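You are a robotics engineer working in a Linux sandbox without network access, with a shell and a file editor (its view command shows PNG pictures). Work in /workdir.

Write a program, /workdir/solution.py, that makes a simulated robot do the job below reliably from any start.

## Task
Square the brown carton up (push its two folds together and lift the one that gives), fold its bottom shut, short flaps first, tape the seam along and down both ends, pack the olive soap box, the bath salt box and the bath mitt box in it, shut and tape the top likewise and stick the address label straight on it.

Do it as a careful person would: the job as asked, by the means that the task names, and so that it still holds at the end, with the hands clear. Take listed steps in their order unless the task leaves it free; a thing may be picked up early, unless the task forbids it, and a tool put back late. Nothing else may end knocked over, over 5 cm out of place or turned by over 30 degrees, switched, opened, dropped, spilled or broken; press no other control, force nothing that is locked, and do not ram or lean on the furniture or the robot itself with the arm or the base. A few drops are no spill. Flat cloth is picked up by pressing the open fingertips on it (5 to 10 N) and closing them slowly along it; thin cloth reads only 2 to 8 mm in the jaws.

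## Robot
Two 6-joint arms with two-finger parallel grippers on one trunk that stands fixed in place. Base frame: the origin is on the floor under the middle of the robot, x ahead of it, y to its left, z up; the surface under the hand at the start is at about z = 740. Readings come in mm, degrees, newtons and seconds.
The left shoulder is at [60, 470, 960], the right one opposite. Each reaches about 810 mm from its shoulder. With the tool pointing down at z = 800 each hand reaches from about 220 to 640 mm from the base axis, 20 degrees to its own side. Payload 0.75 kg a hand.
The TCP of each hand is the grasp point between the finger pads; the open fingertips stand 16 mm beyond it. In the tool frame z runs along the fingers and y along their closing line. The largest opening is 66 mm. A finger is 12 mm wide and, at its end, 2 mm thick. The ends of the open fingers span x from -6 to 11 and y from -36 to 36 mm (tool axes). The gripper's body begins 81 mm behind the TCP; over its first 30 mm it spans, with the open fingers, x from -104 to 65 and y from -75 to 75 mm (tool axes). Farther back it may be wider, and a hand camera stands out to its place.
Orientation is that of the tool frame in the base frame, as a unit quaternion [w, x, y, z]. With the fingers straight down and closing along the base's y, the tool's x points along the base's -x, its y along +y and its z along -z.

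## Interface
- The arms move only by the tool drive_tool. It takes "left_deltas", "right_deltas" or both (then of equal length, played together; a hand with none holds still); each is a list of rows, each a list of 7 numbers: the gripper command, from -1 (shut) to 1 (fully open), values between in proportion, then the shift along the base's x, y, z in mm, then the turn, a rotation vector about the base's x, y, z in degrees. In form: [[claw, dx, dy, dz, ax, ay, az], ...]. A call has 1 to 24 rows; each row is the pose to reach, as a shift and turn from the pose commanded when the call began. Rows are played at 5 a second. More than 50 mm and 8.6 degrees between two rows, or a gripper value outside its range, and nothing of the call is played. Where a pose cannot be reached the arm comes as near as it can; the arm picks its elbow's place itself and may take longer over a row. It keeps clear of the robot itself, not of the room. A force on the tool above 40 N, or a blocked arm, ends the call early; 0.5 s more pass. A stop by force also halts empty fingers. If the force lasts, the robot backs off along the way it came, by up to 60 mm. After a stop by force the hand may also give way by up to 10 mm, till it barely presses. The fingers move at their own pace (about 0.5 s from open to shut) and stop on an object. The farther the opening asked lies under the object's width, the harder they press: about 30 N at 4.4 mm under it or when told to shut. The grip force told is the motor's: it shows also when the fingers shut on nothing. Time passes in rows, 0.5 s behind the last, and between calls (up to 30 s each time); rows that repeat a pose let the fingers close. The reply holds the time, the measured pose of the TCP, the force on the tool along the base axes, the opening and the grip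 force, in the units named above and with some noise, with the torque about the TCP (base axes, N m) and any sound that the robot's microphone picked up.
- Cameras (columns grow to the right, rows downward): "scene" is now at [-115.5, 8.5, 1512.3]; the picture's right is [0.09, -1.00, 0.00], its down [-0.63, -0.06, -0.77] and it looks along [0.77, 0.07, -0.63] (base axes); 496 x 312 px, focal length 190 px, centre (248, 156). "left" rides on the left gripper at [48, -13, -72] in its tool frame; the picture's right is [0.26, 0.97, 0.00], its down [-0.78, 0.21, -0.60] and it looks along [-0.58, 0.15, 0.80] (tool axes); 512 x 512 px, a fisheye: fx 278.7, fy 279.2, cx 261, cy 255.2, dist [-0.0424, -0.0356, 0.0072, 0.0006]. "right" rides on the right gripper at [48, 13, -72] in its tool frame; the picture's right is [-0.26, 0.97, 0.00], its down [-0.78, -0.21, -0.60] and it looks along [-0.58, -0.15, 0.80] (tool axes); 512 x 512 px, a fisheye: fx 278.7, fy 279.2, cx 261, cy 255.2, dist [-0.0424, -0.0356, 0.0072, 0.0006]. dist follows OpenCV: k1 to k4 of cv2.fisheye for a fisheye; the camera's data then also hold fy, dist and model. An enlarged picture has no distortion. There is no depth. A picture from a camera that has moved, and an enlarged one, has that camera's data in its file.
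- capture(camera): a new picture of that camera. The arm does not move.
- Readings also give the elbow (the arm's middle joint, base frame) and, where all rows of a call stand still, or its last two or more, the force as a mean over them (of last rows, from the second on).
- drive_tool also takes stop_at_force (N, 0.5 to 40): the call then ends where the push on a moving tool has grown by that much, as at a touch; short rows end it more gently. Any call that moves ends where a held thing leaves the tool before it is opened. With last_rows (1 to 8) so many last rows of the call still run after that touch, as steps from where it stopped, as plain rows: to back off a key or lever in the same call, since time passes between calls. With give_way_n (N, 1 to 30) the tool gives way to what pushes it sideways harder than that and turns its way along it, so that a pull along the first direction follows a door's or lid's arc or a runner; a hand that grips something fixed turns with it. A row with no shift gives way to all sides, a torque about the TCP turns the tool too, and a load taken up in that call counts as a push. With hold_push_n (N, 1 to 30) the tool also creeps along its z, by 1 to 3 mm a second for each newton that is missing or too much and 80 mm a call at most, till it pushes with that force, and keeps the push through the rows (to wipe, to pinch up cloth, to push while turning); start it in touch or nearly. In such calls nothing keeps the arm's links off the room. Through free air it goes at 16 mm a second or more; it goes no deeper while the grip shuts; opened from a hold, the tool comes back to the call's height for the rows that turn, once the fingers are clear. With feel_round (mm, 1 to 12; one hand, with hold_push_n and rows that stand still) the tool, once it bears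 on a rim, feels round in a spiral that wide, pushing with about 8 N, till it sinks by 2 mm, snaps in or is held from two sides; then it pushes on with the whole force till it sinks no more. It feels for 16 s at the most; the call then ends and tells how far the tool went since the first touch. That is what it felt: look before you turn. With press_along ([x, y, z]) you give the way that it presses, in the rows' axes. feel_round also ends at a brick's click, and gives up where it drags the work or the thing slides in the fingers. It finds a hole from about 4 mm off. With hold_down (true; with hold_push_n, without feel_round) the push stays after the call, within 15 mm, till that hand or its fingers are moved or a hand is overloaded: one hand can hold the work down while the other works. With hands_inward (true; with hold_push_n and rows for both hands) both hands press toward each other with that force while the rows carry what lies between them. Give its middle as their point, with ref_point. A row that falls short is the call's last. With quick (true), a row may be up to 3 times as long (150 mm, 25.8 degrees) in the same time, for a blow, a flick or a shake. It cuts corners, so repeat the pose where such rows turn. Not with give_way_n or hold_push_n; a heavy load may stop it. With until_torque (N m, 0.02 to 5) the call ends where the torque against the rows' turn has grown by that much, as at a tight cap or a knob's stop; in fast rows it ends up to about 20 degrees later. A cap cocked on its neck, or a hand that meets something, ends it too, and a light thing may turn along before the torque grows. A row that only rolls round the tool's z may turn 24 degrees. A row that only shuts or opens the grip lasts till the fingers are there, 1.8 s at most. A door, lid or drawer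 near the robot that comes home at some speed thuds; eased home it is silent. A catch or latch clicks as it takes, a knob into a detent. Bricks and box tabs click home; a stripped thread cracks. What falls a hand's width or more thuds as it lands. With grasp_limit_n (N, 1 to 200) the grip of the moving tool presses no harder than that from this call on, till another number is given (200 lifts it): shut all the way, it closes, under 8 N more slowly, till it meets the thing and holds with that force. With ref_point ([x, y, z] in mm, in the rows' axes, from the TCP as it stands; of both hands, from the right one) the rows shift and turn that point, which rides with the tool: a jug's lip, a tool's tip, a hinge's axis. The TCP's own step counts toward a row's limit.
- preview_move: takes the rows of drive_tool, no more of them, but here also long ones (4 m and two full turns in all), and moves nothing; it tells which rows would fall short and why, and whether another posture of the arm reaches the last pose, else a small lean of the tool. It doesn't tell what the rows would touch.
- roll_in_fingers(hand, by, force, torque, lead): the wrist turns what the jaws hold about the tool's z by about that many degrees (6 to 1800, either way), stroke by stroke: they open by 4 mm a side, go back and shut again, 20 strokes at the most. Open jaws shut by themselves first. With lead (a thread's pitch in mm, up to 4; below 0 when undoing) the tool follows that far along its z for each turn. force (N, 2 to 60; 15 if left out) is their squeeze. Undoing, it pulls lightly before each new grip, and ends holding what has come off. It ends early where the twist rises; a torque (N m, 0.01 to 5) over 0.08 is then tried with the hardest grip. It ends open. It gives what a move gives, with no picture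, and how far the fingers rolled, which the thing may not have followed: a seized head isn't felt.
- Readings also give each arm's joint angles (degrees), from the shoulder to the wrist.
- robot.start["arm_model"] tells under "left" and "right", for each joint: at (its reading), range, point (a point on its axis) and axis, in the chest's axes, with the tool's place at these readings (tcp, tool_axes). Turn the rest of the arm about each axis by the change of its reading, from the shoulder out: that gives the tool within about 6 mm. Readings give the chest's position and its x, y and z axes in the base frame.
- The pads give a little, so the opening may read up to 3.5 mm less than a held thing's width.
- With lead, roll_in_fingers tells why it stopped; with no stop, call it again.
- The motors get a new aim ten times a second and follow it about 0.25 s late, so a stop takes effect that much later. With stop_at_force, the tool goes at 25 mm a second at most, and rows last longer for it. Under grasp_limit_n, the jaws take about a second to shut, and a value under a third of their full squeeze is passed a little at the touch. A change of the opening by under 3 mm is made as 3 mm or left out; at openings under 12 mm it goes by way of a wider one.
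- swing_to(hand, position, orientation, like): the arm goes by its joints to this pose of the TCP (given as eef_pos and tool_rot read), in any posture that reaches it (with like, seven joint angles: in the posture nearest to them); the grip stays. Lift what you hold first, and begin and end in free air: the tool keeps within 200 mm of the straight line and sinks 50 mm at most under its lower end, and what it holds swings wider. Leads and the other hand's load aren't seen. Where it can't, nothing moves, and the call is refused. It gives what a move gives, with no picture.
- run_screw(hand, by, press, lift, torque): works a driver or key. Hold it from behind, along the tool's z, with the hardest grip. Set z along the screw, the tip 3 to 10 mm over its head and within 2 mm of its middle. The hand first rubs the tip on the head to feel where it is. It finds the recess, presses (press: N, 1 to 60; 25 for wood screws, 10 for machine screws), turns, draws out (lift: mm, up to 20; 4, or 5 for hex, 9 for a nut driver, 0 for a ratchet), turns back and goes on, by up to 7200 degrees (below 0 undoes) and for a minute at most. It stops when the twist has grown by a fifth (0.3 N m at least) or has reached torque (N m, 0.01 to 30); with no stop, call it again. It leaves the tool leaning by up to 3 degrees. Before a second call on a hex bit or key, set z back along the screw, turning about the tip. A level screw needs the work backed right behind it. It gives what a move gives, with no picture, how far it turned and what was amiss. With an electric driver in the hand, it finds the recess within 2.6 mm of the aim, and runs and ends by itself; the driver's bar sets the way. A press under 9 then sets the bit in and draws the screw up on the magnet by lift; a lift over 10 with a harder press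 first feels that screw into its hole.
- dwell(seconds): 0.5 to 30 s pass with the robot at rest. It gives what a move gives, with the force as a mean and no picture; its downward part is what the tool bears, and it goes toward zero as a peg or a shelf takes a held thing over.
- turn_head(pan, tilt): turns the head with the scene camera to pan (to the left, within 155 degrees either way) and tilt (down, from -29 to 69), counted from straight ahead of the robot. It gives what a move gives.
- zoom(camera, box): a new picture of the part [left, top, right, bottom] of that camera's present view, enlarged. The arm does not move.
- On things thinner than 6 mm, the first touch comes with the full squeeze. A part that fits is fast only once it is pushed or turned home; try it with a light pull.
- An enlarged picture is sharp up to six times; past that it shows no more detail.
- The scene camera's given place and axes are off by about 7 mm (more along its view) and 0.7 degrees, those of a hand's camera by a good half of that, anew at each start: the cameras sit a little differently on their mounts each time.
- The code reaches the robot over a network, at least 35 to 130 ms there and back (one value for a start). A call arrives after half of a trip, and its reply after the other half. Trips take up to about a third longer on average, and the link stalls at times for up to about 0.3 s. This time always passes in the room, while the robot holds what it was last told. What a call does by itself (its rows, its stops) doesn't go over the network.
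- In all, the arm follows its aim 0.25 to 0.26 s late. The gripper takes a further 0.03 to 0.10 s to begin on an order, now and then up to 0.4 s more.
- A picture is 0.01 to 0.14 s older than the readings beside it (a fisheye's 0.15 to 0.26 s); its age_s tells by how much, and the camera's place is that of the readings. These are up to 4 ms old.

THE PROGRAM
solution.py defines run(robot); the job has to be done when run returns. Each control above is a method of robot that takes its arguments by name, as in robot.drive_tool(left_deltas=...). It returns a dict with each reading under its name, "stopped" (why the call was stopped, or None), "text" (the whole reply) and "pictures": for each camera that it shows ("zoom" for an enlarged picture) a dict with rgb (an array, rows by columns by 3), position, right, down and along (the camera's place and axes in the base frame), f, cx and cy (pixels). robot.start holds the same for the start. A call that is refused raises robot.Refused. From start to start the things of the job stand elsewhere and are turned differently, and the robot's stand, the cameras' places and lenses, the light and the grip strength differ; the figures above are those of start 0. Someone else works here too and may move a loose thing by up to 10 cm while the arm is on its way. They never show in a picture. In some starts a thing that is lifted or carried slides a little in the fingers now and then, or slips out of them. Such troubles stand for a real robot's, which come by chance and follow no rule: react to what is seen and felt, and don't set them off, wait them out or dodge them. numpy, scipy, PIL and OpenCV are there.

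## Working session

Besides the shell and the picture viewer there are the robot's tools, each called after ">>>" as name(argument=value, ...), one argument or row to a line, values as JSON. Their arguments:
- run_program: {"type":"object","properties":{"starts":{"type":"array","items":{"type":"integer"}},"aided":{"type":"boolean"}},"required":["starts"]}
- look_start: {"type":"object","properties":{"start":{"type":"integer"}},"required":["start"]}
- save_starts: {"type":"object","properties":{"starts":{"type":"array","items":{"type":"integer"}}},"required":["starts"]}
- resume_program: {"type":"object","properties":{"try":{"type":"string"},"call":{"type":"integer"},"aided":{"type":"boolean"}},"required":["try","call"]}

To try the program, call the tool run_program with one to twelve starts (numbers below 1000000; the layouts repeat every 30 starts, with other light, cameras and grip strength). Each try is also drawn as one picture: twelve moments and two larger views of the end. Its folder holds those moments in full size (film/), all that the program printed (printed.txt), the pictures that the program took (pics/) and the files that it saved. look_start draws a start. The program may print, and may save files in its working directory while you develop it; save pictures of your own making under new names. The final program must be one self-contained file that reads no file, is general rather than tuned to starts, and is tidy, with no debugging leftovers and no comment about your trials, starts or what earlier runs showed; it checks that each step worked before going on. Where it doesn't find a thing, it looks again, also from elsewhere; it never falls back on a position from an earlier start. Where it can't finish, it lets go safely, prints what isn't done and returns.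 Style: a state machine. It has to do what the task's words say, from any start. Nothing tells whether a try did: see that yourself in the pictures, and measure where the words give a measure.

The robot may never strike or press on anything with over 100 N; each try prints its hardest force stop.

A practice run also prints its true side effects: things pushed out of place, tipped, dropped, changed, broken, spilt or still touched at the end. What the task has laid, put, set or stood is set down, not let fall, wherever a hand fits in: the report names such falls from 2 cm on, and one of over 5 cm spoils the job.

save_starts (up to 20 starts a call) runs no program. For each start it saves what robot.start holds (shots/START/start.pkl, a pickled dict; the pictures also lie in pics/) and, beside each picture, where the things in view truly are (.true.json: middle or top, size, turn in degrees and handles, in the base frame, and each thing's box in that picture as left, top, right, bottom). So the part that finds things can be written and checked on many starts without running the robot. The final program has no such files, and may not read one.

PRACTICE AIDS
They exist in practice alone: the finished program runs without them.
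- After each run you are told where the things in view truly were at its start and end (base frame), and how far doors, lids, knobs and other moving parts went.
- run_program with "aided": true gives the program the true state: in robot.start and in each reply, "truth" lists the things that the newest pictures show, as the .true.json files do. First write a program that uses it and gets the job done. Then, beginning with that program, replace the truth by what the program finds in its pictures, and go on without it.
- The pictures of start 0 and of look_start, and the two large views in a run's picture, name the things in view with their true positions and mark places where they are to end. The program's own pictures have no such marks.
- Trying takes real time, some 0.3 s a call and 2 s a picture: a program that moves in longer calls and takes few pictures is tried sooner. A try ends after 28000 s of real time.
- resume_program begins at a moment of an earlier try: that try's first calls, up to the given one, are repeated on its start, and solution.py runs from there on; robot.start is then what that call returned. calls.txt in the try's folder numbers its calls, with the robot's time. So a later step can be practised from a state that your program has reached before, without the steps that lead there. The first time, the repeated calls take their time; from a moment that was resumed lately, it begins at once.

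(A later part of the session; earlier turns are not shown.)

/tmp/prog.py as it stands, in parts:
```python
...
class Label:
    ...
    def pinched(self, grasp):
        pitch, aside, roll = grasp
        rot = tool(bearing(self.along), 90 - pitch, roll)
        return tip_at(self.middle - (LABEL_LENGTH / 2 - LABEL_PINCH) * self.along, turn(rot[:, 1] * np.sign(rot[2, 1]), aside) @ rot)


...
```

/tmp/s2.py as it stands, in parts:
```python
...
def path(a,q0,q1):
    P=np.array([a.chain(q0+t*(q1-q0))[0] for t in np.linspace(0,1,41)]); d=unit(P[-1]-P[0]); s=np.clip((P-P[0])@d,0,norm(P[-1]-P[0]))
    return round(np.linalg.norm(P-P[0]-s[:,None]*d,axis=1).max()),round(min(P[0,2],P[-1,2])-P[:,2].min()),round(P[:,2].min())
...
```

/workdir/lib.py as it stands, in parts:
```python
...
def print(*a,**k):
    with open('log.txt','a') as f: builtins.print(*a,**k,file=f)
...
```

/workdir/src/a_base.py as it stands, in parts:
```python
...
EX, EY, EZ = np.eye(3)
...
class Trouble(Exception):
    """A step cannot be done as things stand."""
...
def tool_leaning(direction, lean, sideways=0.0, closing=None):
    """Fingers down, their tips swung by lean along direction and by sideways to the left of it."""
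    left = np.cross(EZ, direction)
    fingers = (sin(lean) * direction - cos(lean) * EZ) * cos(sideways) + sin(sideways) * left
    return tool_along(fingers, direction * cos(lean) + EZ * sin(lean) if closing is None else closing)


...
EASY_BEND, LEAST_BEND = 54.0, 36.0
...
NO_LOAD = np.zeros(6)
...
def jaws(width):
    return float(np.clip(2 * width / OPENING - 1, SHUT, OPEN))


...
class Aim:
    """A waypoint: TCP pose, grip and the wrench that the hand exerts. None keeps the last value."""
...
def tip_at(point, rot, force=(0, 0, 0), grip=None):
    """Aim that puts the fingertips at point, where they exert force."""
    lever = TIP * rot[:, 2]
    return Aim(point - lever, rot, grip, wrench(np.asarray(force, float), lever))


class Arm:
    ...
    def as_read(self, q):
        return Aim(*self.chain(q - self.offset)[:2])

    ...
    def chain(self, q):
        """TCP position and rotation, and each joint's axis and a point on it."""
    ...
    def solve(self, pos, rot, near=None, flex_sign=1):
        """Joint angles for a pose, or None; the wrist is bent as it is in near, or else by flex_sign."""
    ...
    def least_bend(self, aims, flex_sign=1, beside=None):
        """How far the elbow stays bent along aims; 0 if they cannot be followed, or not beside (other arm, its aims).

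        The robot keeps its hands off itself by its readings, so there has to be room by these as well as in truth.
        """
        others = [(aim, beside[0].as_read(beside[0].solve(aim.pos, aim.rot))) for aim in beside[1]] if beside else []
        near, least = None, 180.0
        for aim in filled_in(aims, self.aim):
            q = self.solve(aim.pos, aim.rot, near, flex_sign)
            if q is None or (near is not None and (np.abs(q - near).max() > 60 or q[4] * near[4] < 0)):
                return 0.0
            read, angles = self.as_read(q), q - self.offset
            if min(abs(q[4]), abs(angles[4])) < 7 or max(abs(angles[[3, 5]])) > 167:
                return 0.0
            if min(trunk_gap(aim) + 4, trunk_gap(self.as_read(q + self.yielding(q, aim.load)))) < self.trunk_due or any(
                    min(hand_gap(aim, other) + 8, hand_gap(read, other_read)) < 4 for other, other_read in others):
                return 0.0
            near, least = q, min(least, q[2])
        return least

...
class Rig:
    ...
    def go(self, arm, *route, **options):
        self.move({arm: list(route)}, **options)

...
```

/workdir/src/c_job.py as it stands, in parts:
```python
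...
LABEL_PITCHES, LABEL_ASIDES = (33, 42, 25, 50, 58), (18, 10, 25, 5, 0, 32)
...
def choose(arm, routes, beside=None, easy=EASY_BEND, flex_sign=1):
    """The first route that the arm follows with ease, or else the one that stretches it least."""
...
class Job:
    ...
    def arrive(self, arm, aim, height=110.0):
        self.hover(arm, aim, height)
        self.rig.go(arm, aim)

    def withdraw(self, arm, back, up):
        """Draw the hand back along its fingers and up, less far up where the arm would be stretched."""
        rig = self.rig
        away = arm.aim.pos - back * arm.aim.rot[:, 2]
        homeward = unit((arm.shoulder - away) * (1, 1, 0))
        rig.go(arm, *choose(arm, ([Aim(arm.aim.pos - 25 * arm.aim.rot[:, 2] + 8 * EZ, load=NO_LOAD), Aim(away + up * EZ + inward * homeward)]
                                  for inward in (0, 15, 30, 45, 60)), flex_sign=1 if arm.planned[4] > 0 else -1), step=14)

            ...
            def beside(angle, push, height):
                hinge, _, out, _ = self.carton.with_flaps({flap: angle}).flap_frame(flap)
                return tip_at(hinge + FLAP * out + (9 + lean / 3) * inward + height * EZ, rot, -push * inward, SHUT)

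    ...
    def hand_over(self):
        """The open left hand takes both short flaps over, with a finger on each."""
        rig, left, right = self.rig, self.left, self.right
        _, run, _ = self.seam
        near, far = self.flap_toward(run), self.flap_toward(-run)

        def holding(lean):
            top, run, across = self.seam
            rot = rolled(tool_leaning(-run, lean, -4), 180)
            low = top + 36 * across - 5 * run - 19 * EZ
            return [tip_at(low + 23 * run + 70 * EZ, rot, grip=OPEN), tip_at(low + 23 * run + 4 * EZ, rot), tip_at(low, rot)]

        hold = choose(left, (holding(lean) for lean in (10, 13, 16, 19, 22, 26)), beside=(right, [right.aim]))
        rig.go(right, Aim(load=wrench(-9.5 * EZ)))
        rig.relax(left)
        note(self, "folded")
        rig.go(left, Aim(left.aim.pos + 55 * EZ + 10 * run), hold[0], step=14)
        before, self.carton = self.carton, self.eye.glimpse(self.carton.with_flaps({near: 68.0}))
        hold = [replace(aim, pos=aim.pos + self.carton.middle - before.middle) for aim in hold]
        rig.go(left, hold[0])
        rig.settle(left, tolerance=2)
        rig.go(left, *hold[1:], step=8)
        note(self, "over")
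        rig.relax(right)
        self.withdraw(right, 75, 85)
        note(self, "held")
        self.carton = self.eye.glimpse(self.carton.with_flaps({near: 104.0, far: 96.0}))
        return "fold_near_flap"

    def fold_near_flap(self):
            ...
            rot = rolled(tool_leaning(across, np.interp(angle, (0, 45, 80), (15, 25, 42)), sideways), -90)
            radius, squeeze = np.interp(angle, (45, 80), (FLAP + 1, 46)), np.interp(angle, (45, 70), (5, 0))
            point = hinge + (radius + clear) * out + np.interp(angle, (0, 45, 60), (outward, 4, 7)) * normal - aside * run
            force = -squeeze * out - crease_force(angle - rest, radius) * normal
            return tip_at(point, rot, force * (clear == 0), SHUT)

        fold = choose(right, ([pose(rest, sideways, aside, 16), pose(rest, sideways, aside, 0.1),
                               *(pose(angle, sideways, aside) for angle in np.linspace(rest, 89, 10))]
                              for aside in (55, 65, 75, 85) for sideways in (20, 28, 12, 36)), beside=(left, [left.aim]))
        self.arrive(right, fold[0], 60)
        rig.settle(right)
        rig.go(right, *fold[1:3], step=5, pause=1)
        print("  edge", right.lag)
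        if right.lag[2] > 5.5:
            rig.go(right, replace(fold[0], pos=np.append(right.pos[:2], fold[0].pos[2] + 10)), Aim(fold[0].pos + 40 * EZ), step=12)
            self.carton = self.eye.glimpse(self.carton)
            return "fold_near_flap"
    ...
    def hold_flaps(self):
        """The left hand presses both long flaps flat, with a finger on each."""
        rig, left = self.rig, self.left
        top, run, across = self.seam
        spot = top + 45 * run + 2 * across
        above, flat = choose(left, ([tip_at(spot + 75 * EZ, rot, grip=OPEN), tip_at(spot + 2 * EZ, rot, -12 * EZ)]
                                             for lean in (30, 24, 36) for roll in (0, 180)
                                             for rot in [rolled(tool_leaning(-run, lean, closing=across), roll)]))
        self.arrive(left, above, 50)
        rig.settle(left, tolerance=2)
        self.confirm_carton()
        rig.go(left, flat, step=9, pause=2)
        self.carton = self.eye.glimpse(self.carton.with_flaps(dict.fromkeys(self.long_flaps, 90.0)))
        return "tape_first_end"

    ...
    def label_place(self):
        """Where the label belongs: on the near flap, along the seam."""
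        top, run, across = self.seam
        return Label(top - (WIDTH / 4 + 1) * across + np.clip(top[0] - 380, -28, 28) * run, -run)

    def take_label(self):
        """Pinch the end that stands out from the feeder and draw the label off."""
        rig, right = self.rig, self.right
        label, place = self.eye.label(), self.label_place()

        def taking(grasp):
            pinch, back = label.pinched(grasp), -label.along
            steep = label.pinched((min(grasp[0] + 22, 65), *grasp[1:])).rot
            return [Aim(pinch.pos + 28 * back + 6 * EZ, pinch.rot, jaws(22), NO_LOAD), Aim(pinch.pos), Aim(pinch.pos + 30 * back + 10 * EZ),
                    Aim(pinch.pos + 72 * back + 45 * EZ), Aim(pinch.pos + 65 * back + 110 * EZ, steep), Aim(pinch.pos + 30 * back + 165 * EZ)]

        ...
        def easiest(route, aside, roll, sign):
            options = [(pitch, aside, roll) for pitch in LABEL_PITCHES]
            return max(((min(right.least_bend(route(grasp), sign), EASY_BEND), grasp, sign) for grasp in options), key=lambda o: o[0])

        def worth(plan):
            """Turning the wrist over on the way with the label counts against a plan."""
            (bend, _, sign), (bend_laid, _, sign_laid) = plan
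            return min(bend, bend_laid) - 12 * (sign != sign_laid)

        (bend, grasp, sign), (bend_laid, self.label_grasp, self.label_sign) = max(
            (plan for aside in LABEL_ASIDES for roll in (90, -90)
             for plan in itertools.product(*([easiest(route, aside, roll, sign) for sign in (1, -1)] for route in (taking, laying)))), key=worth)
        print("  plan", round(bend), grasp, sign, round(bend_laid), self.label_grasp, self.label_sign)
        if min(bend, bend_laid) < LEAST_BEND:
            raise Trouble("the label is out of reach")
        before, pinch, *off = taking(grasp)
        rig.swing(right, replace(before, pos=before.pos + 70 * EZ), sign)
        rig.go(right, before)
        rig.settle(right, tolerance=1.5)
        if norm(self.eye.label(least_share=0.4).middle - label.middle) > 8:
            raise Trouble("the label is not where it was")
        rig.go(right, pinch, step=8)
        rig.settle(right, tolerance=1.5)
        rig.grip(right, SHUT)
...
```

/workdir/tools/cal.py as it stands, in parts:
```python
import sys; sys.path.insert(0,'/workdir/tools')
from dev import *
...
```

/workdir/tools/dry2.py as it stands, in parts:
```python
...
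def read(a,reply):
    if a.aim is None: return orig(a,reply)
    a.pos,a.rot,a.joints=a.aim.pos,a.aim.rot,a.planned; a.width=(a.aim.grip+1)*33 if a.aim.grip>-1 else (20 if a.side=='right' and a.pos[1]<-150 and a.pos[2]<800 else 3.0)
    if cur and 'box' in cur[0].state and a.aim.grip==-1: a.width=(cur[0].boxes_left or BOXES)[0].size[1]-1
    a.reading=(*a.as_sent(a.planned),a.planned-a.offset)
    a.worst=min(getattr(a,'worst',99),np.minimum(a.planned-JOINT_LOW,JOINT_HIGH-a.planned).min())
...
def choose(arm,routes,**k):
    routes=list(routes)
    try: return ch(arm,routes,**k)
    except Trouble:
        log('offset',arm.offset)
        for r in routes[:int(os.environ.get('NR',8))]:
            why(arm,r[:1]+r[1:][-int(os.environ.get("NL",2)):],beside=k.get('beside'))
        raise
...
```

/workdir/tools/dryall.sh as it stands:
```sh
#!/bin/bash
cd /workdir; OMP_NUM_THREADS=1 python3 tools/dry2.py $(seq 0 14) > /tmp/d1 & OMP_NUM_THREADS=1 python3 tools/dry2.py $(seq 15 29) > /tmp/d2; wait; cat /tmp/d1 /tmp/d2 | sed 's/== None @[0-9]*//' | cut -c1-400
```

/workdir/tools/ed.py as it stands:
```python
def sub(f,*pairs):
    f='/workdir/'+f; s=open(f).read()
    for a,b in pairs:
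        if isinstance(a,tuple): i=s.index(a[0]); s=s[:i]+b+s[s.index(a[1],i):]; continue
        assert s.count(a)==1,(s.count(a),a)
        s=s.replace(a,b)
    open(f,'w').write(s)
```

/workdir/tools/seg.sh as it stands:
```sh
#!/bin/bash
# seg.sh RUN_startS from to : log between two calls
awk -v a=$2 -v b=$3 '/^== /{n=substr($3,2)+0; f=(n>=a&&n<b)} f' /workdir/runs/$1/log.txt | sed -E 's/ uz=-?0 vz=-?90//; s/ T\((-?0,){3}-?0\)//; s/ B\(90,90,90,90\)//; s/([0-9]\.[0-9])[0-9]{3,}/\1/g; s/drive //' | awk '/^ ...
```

```bash
cd /workdir; grep -n "beside" src/*.py | grep -v "beside, \|beside + \|beside)\|beside(" | cut -c1-170; cat > /tmp/e5.py <<'E'
import sys; sys.path.insert(0,'/workdir/tools')
from ed import sub
sub('src/a_base.py',
('or not beside (other arm, its aims).','or not beside (other arm, its joint angles).'),
('''        others = [(aim, beside[0].as_read(beside[0].solve(aim.pos, aim.rot))) for aim in beside[1]] if beside else []''',
 '''        others = [(Aim(*beside[0].chain(beside[1])[:2]), beside[0].as_read(beside[1]))] if beside else []'''))
s=open('src/c_job.py').read()
s=s.replace('beside=(right, [right.aim])','beside=(right, right.planned)').replace('beside=(left, [left.aim])','beside=(left, left.planned)')
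open('src/c_job.py','w').write(s)
sub('src/c_job.py',
('arm.aim.rot[:, 2] + 8 * EZ, load=NO_LOAD), Aim(away + up * EZ + inward * homeward)]\n                                  for inward',
 'arm.aim.rot[:, 2] + 8 * EZ + inward / 4 * homeward, load=NO_LOAD),\n                                   Aim(away + up * EZ + inward * homeward)]\n                                  for inward'),
(('        (bend, grasp, sign), (bend_laid, self.label_grasp','        before, pinch, *off = taking(grasp)'),
'''        def works(plan):
            (bend, _, _), (bend_laid, grasp, sign) = plan
            laid = place.pinched(grasp)
            with suppress(Trouble):
                return min(bend, bend_laid) > LEAST_BEND and self.label_pin(right.solve(laid.pos, laid.rot, flex_sign=sign))

        plans = [plan for aside in LABEL_ASIDES for roll in (90, -90)
                 for plan in itertools.product(*([easiest(route, aside, roll, sign) for sign in (1, -1)] for route in (taking, laying)))]
        plan = next(filter(works, sorted(plans, key=worth, reverse=True)), None)
        if plan is None:
            raise Trouble("the label is out of reach")
        (_, grasp, sign), (_, self.label_grasp, self.label_sign) = plan
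        print("  plan", plan)
'''),
('''    def take_label(self):''','''    def label_pin(self, joints):
        """Aims of the left hand above the label's far end and on it, when the right arm has these joint angles."""
        _, run, across = self.seam
        place = self.label_place()
        spot = place.middle + 22 * place.along + 8 * across
        return choose(self.left, ([tip_at(spot + 40 * EZ, rot, grip=jaws(24)), tip_at(spot + 2 * EZ, rot, -6 * EZ)]
                                  for lean in (45, 35, 52, 58, 64) for sideways in (0, -7, -13, 7, -19)
                                  for rot in [tool_leaning(-across, lean, sideways, closing=run)]), beside=(self.right, joints))

    def take_label(self):'''),
(('''        top, run, across = self.seam
        place = self.label_place()
        spot = place.middle + 22 * place.along + 8 * across
        above, on = choose(left''','        self.arrive(left, above, 50)\n        rig.go(left, on'),'''        place, (above, on) = self.label_place(), self.label_pin(right.planned)
'''),
)
sub('tools/dry2.py',(",beside=k.get('beside'))",")"))
E
python3 /tmp/e5.py; OFF=1 PIV=4 P='  plan' tools/dryall.sh 2>&1 | sed -E 's/np.float64//g; s/([0-9]\.[0-9])[0-9]+/\1/g; s/54.0, //g' | cut -c1-230
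```

```text
src/a_base.py:262:    def least_bend(self, aims, flex_sign=1, beside=None):
src/a_base.py:263:        """How far the elbow stays bent along aims; 0 if they cannot be followed, or not beside (other arm, its aims).
src/a_base.py:267:        others = [(aim, beside[0].as_read(beside[0].solve(aim.pos, aim.rot))) for aim in beside[1]] if beside else []
src/b_model.py:226:        """Where the flat carton lies free, with room for a finger beside its right fold; None if it does so now."""
src/c_job.py:27:def choose(arm, routes, beside=None, easy=EASY_BEND, flex_sign=1):
src/c_job.py:291:        beside = hinge - (FLAP + 14) * v - CARD * EZ
src/c_job.py:571:        hold = choose(left, (holding(lean) for lean in (10, 13, 16, 19, 22, 26)), beside=(right, [right.aim]))
src/c_job.py:606:                              for aside in (55, 65, 75, 85) for sideways in (20, 28, 12, 36)), beside=(left, [left.aim]))
src/c_job.py:644:                                      for shift in (-15, 10, 35) for sideways in (15, 25, 35)), beside=(right, [right.aim]))
src/c_job.py:935:        """Aims with the next box beside the carton and above it, at a height that clears the flaps."""
src/c_job.py:962:        midway = (lifted.pos + beside.pos) / 2 + 25 * EZ
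src/c_job.py:1076:                                  for rot in [tool_leaning(-across, lean, sideways, closing=run)]), beside=(right, [right.aim]))
0   tape_last_end r54; plan (((25, 18, 90), 1), ((33, 18, 90), 1));
1   hand_over r>long7; plan (((58, 18, 90), 1), ((33, 18, 90), 1));
2  plan (((33, 18, 90), 1), ((42, 18, 90), 1));
3  plan (((33, 18, 90), 1), ((42, 18, 90), 1));
4  plan (((33, 18, 90), 1), ((42, 18, 90), 1));
5 == recover @39  slide_flat C>leaf-4;  slide_flat C>leaf-4;  raise flap: the work is out of the left arm's reach;  raise_flap C>leaf-4;
6   take_gun gap1;  return_gun gap1;  take_gun gap1;  return_gun gap1; plan (((33, 18, 90), 1), ((33, 18, 90), 1));
7   take_gun r>carton4;  return_gun r>carton5; plan (((58, 18, 90), 1), ((42, 18, 90), 1));
8   take_gun G>feed4;  return_gun G>feed4;  take_gun G>feed4;  return_gun G>feed4; plan (((33, 18, 90), 1), ((33, 18, 90), 1));
9  plan (((33, 18, 90), 1), ((42, 18, 90), 1));
10   raise_flap r>table6;  tape_last_end r55; plan (((58, 18, 90), 1), ((33, 18, 90), 1));
11   open_carton r>gun5; plan (((33, 18, 90), 1), ((42, 18, 90), 1));
12   turn_over l>mitt4; plan (((33, 18, 90), 1), ((42, 18, 90), 1));
13  plan (((33, 18, 90), 1), ((33, 18, 90), 1));
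14  plan (((33, 18, 90), 1), ((42, 18, 90), 1));
15  plan (((50, 18, 90), 1), ((42, 18, 90), 1));
16  plan (((25, 10, -90), 1), ((33, 10, -90), 1));
17   hand_over r>long7; plan (((33, 18, 90), 1), ((42, 18, 90), 1));
18   turn_over r>gun3; plan (((33, 18, 90), 1), ((33, 18, 90), 1));
19  plan (((58, 18, 90), 1), ((33, 18, 90), 1));
20  plan (((33, 18, 90), -1), ((42, 18, 90), -1));
21   hand_over r>long5;  tape_last_end r51;  turn_over r>gun3; plan (((50, 10, -90), 1), ((42, 10, -90), 1));
22   raise_flap r>table6; plan (((58, 25, 90), 1), ((42, 25, 90), 1));
23  plan (((33, 18, 90), 1), ((33, 18, 90), 1));
24   fold_short_flaps r>long5;  fold_near_flap Srh>C(18@13)0;  tape_last_end r50;  fold_short_flaps r>long3; plan (((33, 18, 90), -1), ((42, 18, 90), -1));
25  plan (((33, 18, 90), 1), ((33, 18, 90), 1));
26   hand_over r>long5; plan (((33, 18, 90), 1), ((33, 18, 90), 1));
27   fold_short_flaps r>long5;  fold_near_flap Srh>C(18@13)0;  tape_last_end r51;  fold_short_flaps r>long3; plan (((25, 18, 90), -1), ((42, 18, 90), -1));
28  plan (((33, 18, 90), 1), ((42, 18, 90), 1));
29  plan (((33, 18, 90), 1), ((42, 18, 90), 1));
```

```bash
cd /workdir; W=170 tools/seg.sh 081_start54 262 324 | head -32; echo; grep -n "^==" runs/081_start21/log.txt | awk '{printf "%s%s ",$2,$3}' | cut -c420-800; echo; W=170 tools/seg.sh 081_start21 345 475 | grep -v "conf\|look" | head -40
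```

```text
fold_near_flap@269:  edge [ 1.8 -2.6  1. ]
  half [-1.1  1.8  6.4]
  near -34.7
!! fold near flap: the long flap has not come down
recover@279:review_flaps@284:  wide[286] mid(391,83,859) u-7 th=86 B(0,65,-39,65)  err(1,-2,0) yaw0 tilt90
place_carton@286:  conf[289] mid(391,83,859) u-7 th=86 B(0,65,-39,65)  ERR(1,-3,0) yaw0 th-1 {(3, -1): -10}
  carried[293] mid(388,52,861) u-27 uz=-0 vz=-89 th=87 B(1,64,-39,73) T(0,0,1,0)
  look[298] mid(390,49,859) u-27 th=86 B(0,65,-39,65)  err(1,0,0) yaw0 tilt90
place_carton@298:fold_short_flaps@298:  conf[301] mid(389,48,859) u-27 th=86 B(0,65,-39,65)  ERR(1,-2,0) yaw0 th-1 {(3, -1): -7}
  short -0.6 0.8
  shortz -2.8 3.9
  shorts[305] mid(388,50,859) u-27 th=87 B(1,103,-39,122) T(1,0,1,0)
  e564  glim[306] mid(389,48,859) u-27 th=86 B(0,110,-39,110)  ERR(1,-2,0) yaw0 th-2 {(1, -1): 7, (3, -1): -12}
hand_over@306:  folded[309] mid(388,50,859) u-27 th=87 B(1,103,-39,112) T(1,0,1,0)
  e777  glim[311] mid(390,47,859) u-27 th=86 B(0,110,-39,68)  ERR(2,-2,0) yaw-0 th-1 {(1, -1): 7, (3, -1): -30}
  over[314] mid(388,49,859) u-27 th=87 B(1,103,-39,104) T(1,0,1,0)
  held[317] mid(388,50,859) u-27 th=87 B(1,97,-39,102) T(1,0,1,0)
  e782  glim[318] mid(389,47,859) u-28 th=86 B(0,96,-39,104)  ERR(1,-3,0) yaw-1 th-1 
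fold_near_flap@318:  edge [-0.   3.2  7.7]
  e701  glim[323] mid(389,47,859) u-28 th=86 B(0,96,-39,104)  ERR(1,-3,0) yaw-1 th-1 
fold_near_flap@323:  edge [-0.2 -0.   0.4]
  half [-0.1  0.1 -2.1]
  near 2.5
  e1019  glim[332] mid(386,47,859) u-26 th=86 B(88,90,-39,90)  ERR(1,-1,0) yaw1 th-2 

arton@343 take_box@343 set_box_in@355 place_carton@376 take_box@376 set_box_in@388 recover@399 review_packing@407 place_carton@411 take_box@411 set_box_in@423 place_carton@442 take_box@442 set_box_in@454 place_carton@474 fold_short_flaps@474 hand_over@482 fold_near_flap@495 fold_far_flap@508 take_gun@521 hold_flaps@534 tape_first_end@539 tape_seam@551 tape_last_end@562 cut_tape@

set_box_in@355:  e597  glim[356] mid(362,28,790) u-33 th=84  ERR(-4,-11,-1) yaw-60 th-5 
  box[370] slot,w (3,-6) [743.0, 800.0] yaw 2 tilt 0
  set down -3.6 35.7
  box[374] slot,w (3,-6) [744.0, 800.0] yaw 2 tilt 0
place_carton@376:take_box@376:  salt box[378] (421,517) 66 err(0,-2) -0
  salt box[382] (421,516) 67 err(0,-3) -0
set_box_in@388:  e608  glim[389] mid(365,29,790) u-30 th=86  ERR(-5,-7,-1) yaw177 th-2 
  box[399] slot,w (56,-7) [780.0, 853.0] yaw 0 tilt 10
  set down 37.2 41.5
!! set box in: the bath salt box has not come to stand in the carton
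recover@399:review_packing@407:  wide[409] mid(366,31,790) u-29 th=87  err(58,123,0) yaw-2 tilt90
place_carton@411:take_box@411:  salt box[413] (419,518) 66 err(0,-2) -1
  salt box[417] (420,518) 66 err(1,-2) -1
set_box_in@423:  e727  glim[424] mid(366,31,790) u-29 th=88  ERR(-4,-6,-1) yaw178 th-1 
  box[435] slot,w (60,-10) [751.0, 825.0] yaw 2 tilt 11
  set down 6.9 41.5
  box[440] slot,w (66,-10) [747.0, 813.0] yaw 1 tilt 0
place_carton@442:take_box@442:  mitt box[444] (507,518) 66 err(1,-3) -0
  mitt box[448] (506,518) 66 err(0,-3) -1
set_box_in@454:  e600  glim[455] mid(366,32,790) u-28 th=88  ERR(-4,-5,-1) yaw179 th-1 
  box[468] slot,w (-49,2) [755.0, 821.0] yaw 1 tilt 10
  set down 10.6 28.9
  box[472] slot,w (-54,1) [747.0, 809.0] yaw 1 tilt 0
  short 0.8 1.2
  shortz -0.8 -3.6
  shorts[481] mid(370,36,790) u153 th=89 T(1,111,0,108)
  e433  glim[482] mid(365,33,790) u-27 th=88 T(0,110,0,110)  ERR(-5,-3,0) yaw-180 th-0 
```

```bash
cd /workdir && ls && wc -l src/*.py
```

```text
__pycache__
dev.py
lib.py
lib2.py
pics
runs
shots
solution.py
src
start0
tools
v
   505 src/a_base.py
   265 src/b_model.py
   469 src/c_eye.py
  1129 src/c_job.py
  2368 total
```

```bash
cd /workdir && grep -n "    def \|^class \|^def " src/c_job.py
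```

```text
27:def choose(arm, routes, beside=None, easy=EASY_BEND, flex_sign=1):
41:def is_parked(arm):
45:def crease_force(bend, radius):
49:def pitched(direction, pitch, bank, away):
54:def between(start, end, share, height=0.0):
60:class Job:
63:    def __init__(self, robot):
74:    def step(self):
87:    def attempt(self):
91:    def boxes_left(self):
94:    def tick(self, task):
100:    def let_go(self):
126:    def recover(self):
130:    def give_up(self):
134:    def lying_guesses(self):
138:    def review_squaring(self):
147:    def review_flaps(self):
164:    def review_taping(self):
169:    def review_turn(self):
176:    def review_packing(self):
186:    def park(self, *arms):
191:    def hover(self, arm, aim, height=110.0):
196:    def arrive(self, arm, aim, height=110.0):
200:    def withdraw(self, arm, back, up):
209:    def touch_down(self, arm, point, rot, table=False):
218:    def stand_back(self, expected, *flaps):
224:    def confirm_carton(self):
233:    def calibrate(self):
246:    def survey(self):
253:    def slide_flat(self):
279:    def bend_flap(self, goal, push, ajar):
296:        def arc(angle, radius, inward=0.0, onward=0.0):
317:    def raise_flap(self):
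324:    def raise_flap_further(self):
328:    def shear(self, goal, hold=0):
335:        def pinning(rot):
341:        def overhang(rot):
355:        def arc(angle, radius, inward=0.0, onward=0.0):
363:        def lift(angle):
369:        def braced(route, pin=left.aim.load):
399:    def open_carton(self):
405:    def carry_by_flap(self, flap, goal, lift):
412:        def route(splay, aside):
416:            def carried(share, height):
439:    def make_room(self):
448:    def square(self):
452:    def stand_up(self):
459:    def place_carton(self):
474:    def on_flap(self, flap, angle, radius, rot, shift):
483:    def seam(self):
490:    def long_flaps(self):
494:    def short_flaps(self):
497:    def flap_toward(self, direction):
500:    def short_fold(self, flap, goal, radii, leans, sideways, roll):
507:    def fold_short_flaps(self):
534:    def spread_long_flaps(self):
539:        def route(flap, lean, sideways):
543:            def beside(angle, push, height):
560:    def hand_over(self):
566:        def holding(lean):
589:    def fold_near_flap(self):
597:        def pose(angle, sideways, aside, clear=0.0):
633:    def fold_far_flap(self):
640:        def pose(angle, sideways, shift):
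665:    def take_gun(self):
693:    def follow_pivot(self):
700:    def clear_gun(self):
714:    def gun_lifted(self):
719:    def hold_flaps(self):
734:    def roller_at(self, along, height, lean, onward=0.0, down=0.0):
740:    def roller_lag(self):
744:    def gun_ready(self):
748:    def stick_on_wall(self, along, heights, lean, push):
759:    def tape_first_end(self):
795:    def tape_seam(self):
818:    def tape_last_end(self):
830:    def cut_tape(self):
838:    def lay_gun_down(self):
851:    def return_gun(self):
858:    def check_tape(self):
871:    def turn_over(self):
877:        def route(inward, spot, swing, roll):
878:            def pose(share, height, clear=0.0, force=SQUEEZE, dip=8):
890:        def plans():
908:        def part(first, last, **options):
929:    def over_slot(self, z, aside, pitch, bank):
935:    def over_rim(self):
942:    def take_box(self):
972:    def set_box_in(self):
1002:    def label_place(self):
1007:    def label_pin(self, joints):
1016:    def take_label(self):
1021:        def taking(grasp):
1027:        def laying(grasp):
1031:        def easiest(route, aside, roll, sign):
1035:        def worth(plan):
1040:        def works(plan):
1071:    def lay_label(self):
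1085:    def press_label(self):
1101:    def smooth_label(self):
1116:    def check_label(self):
1125:def run(robot):
```

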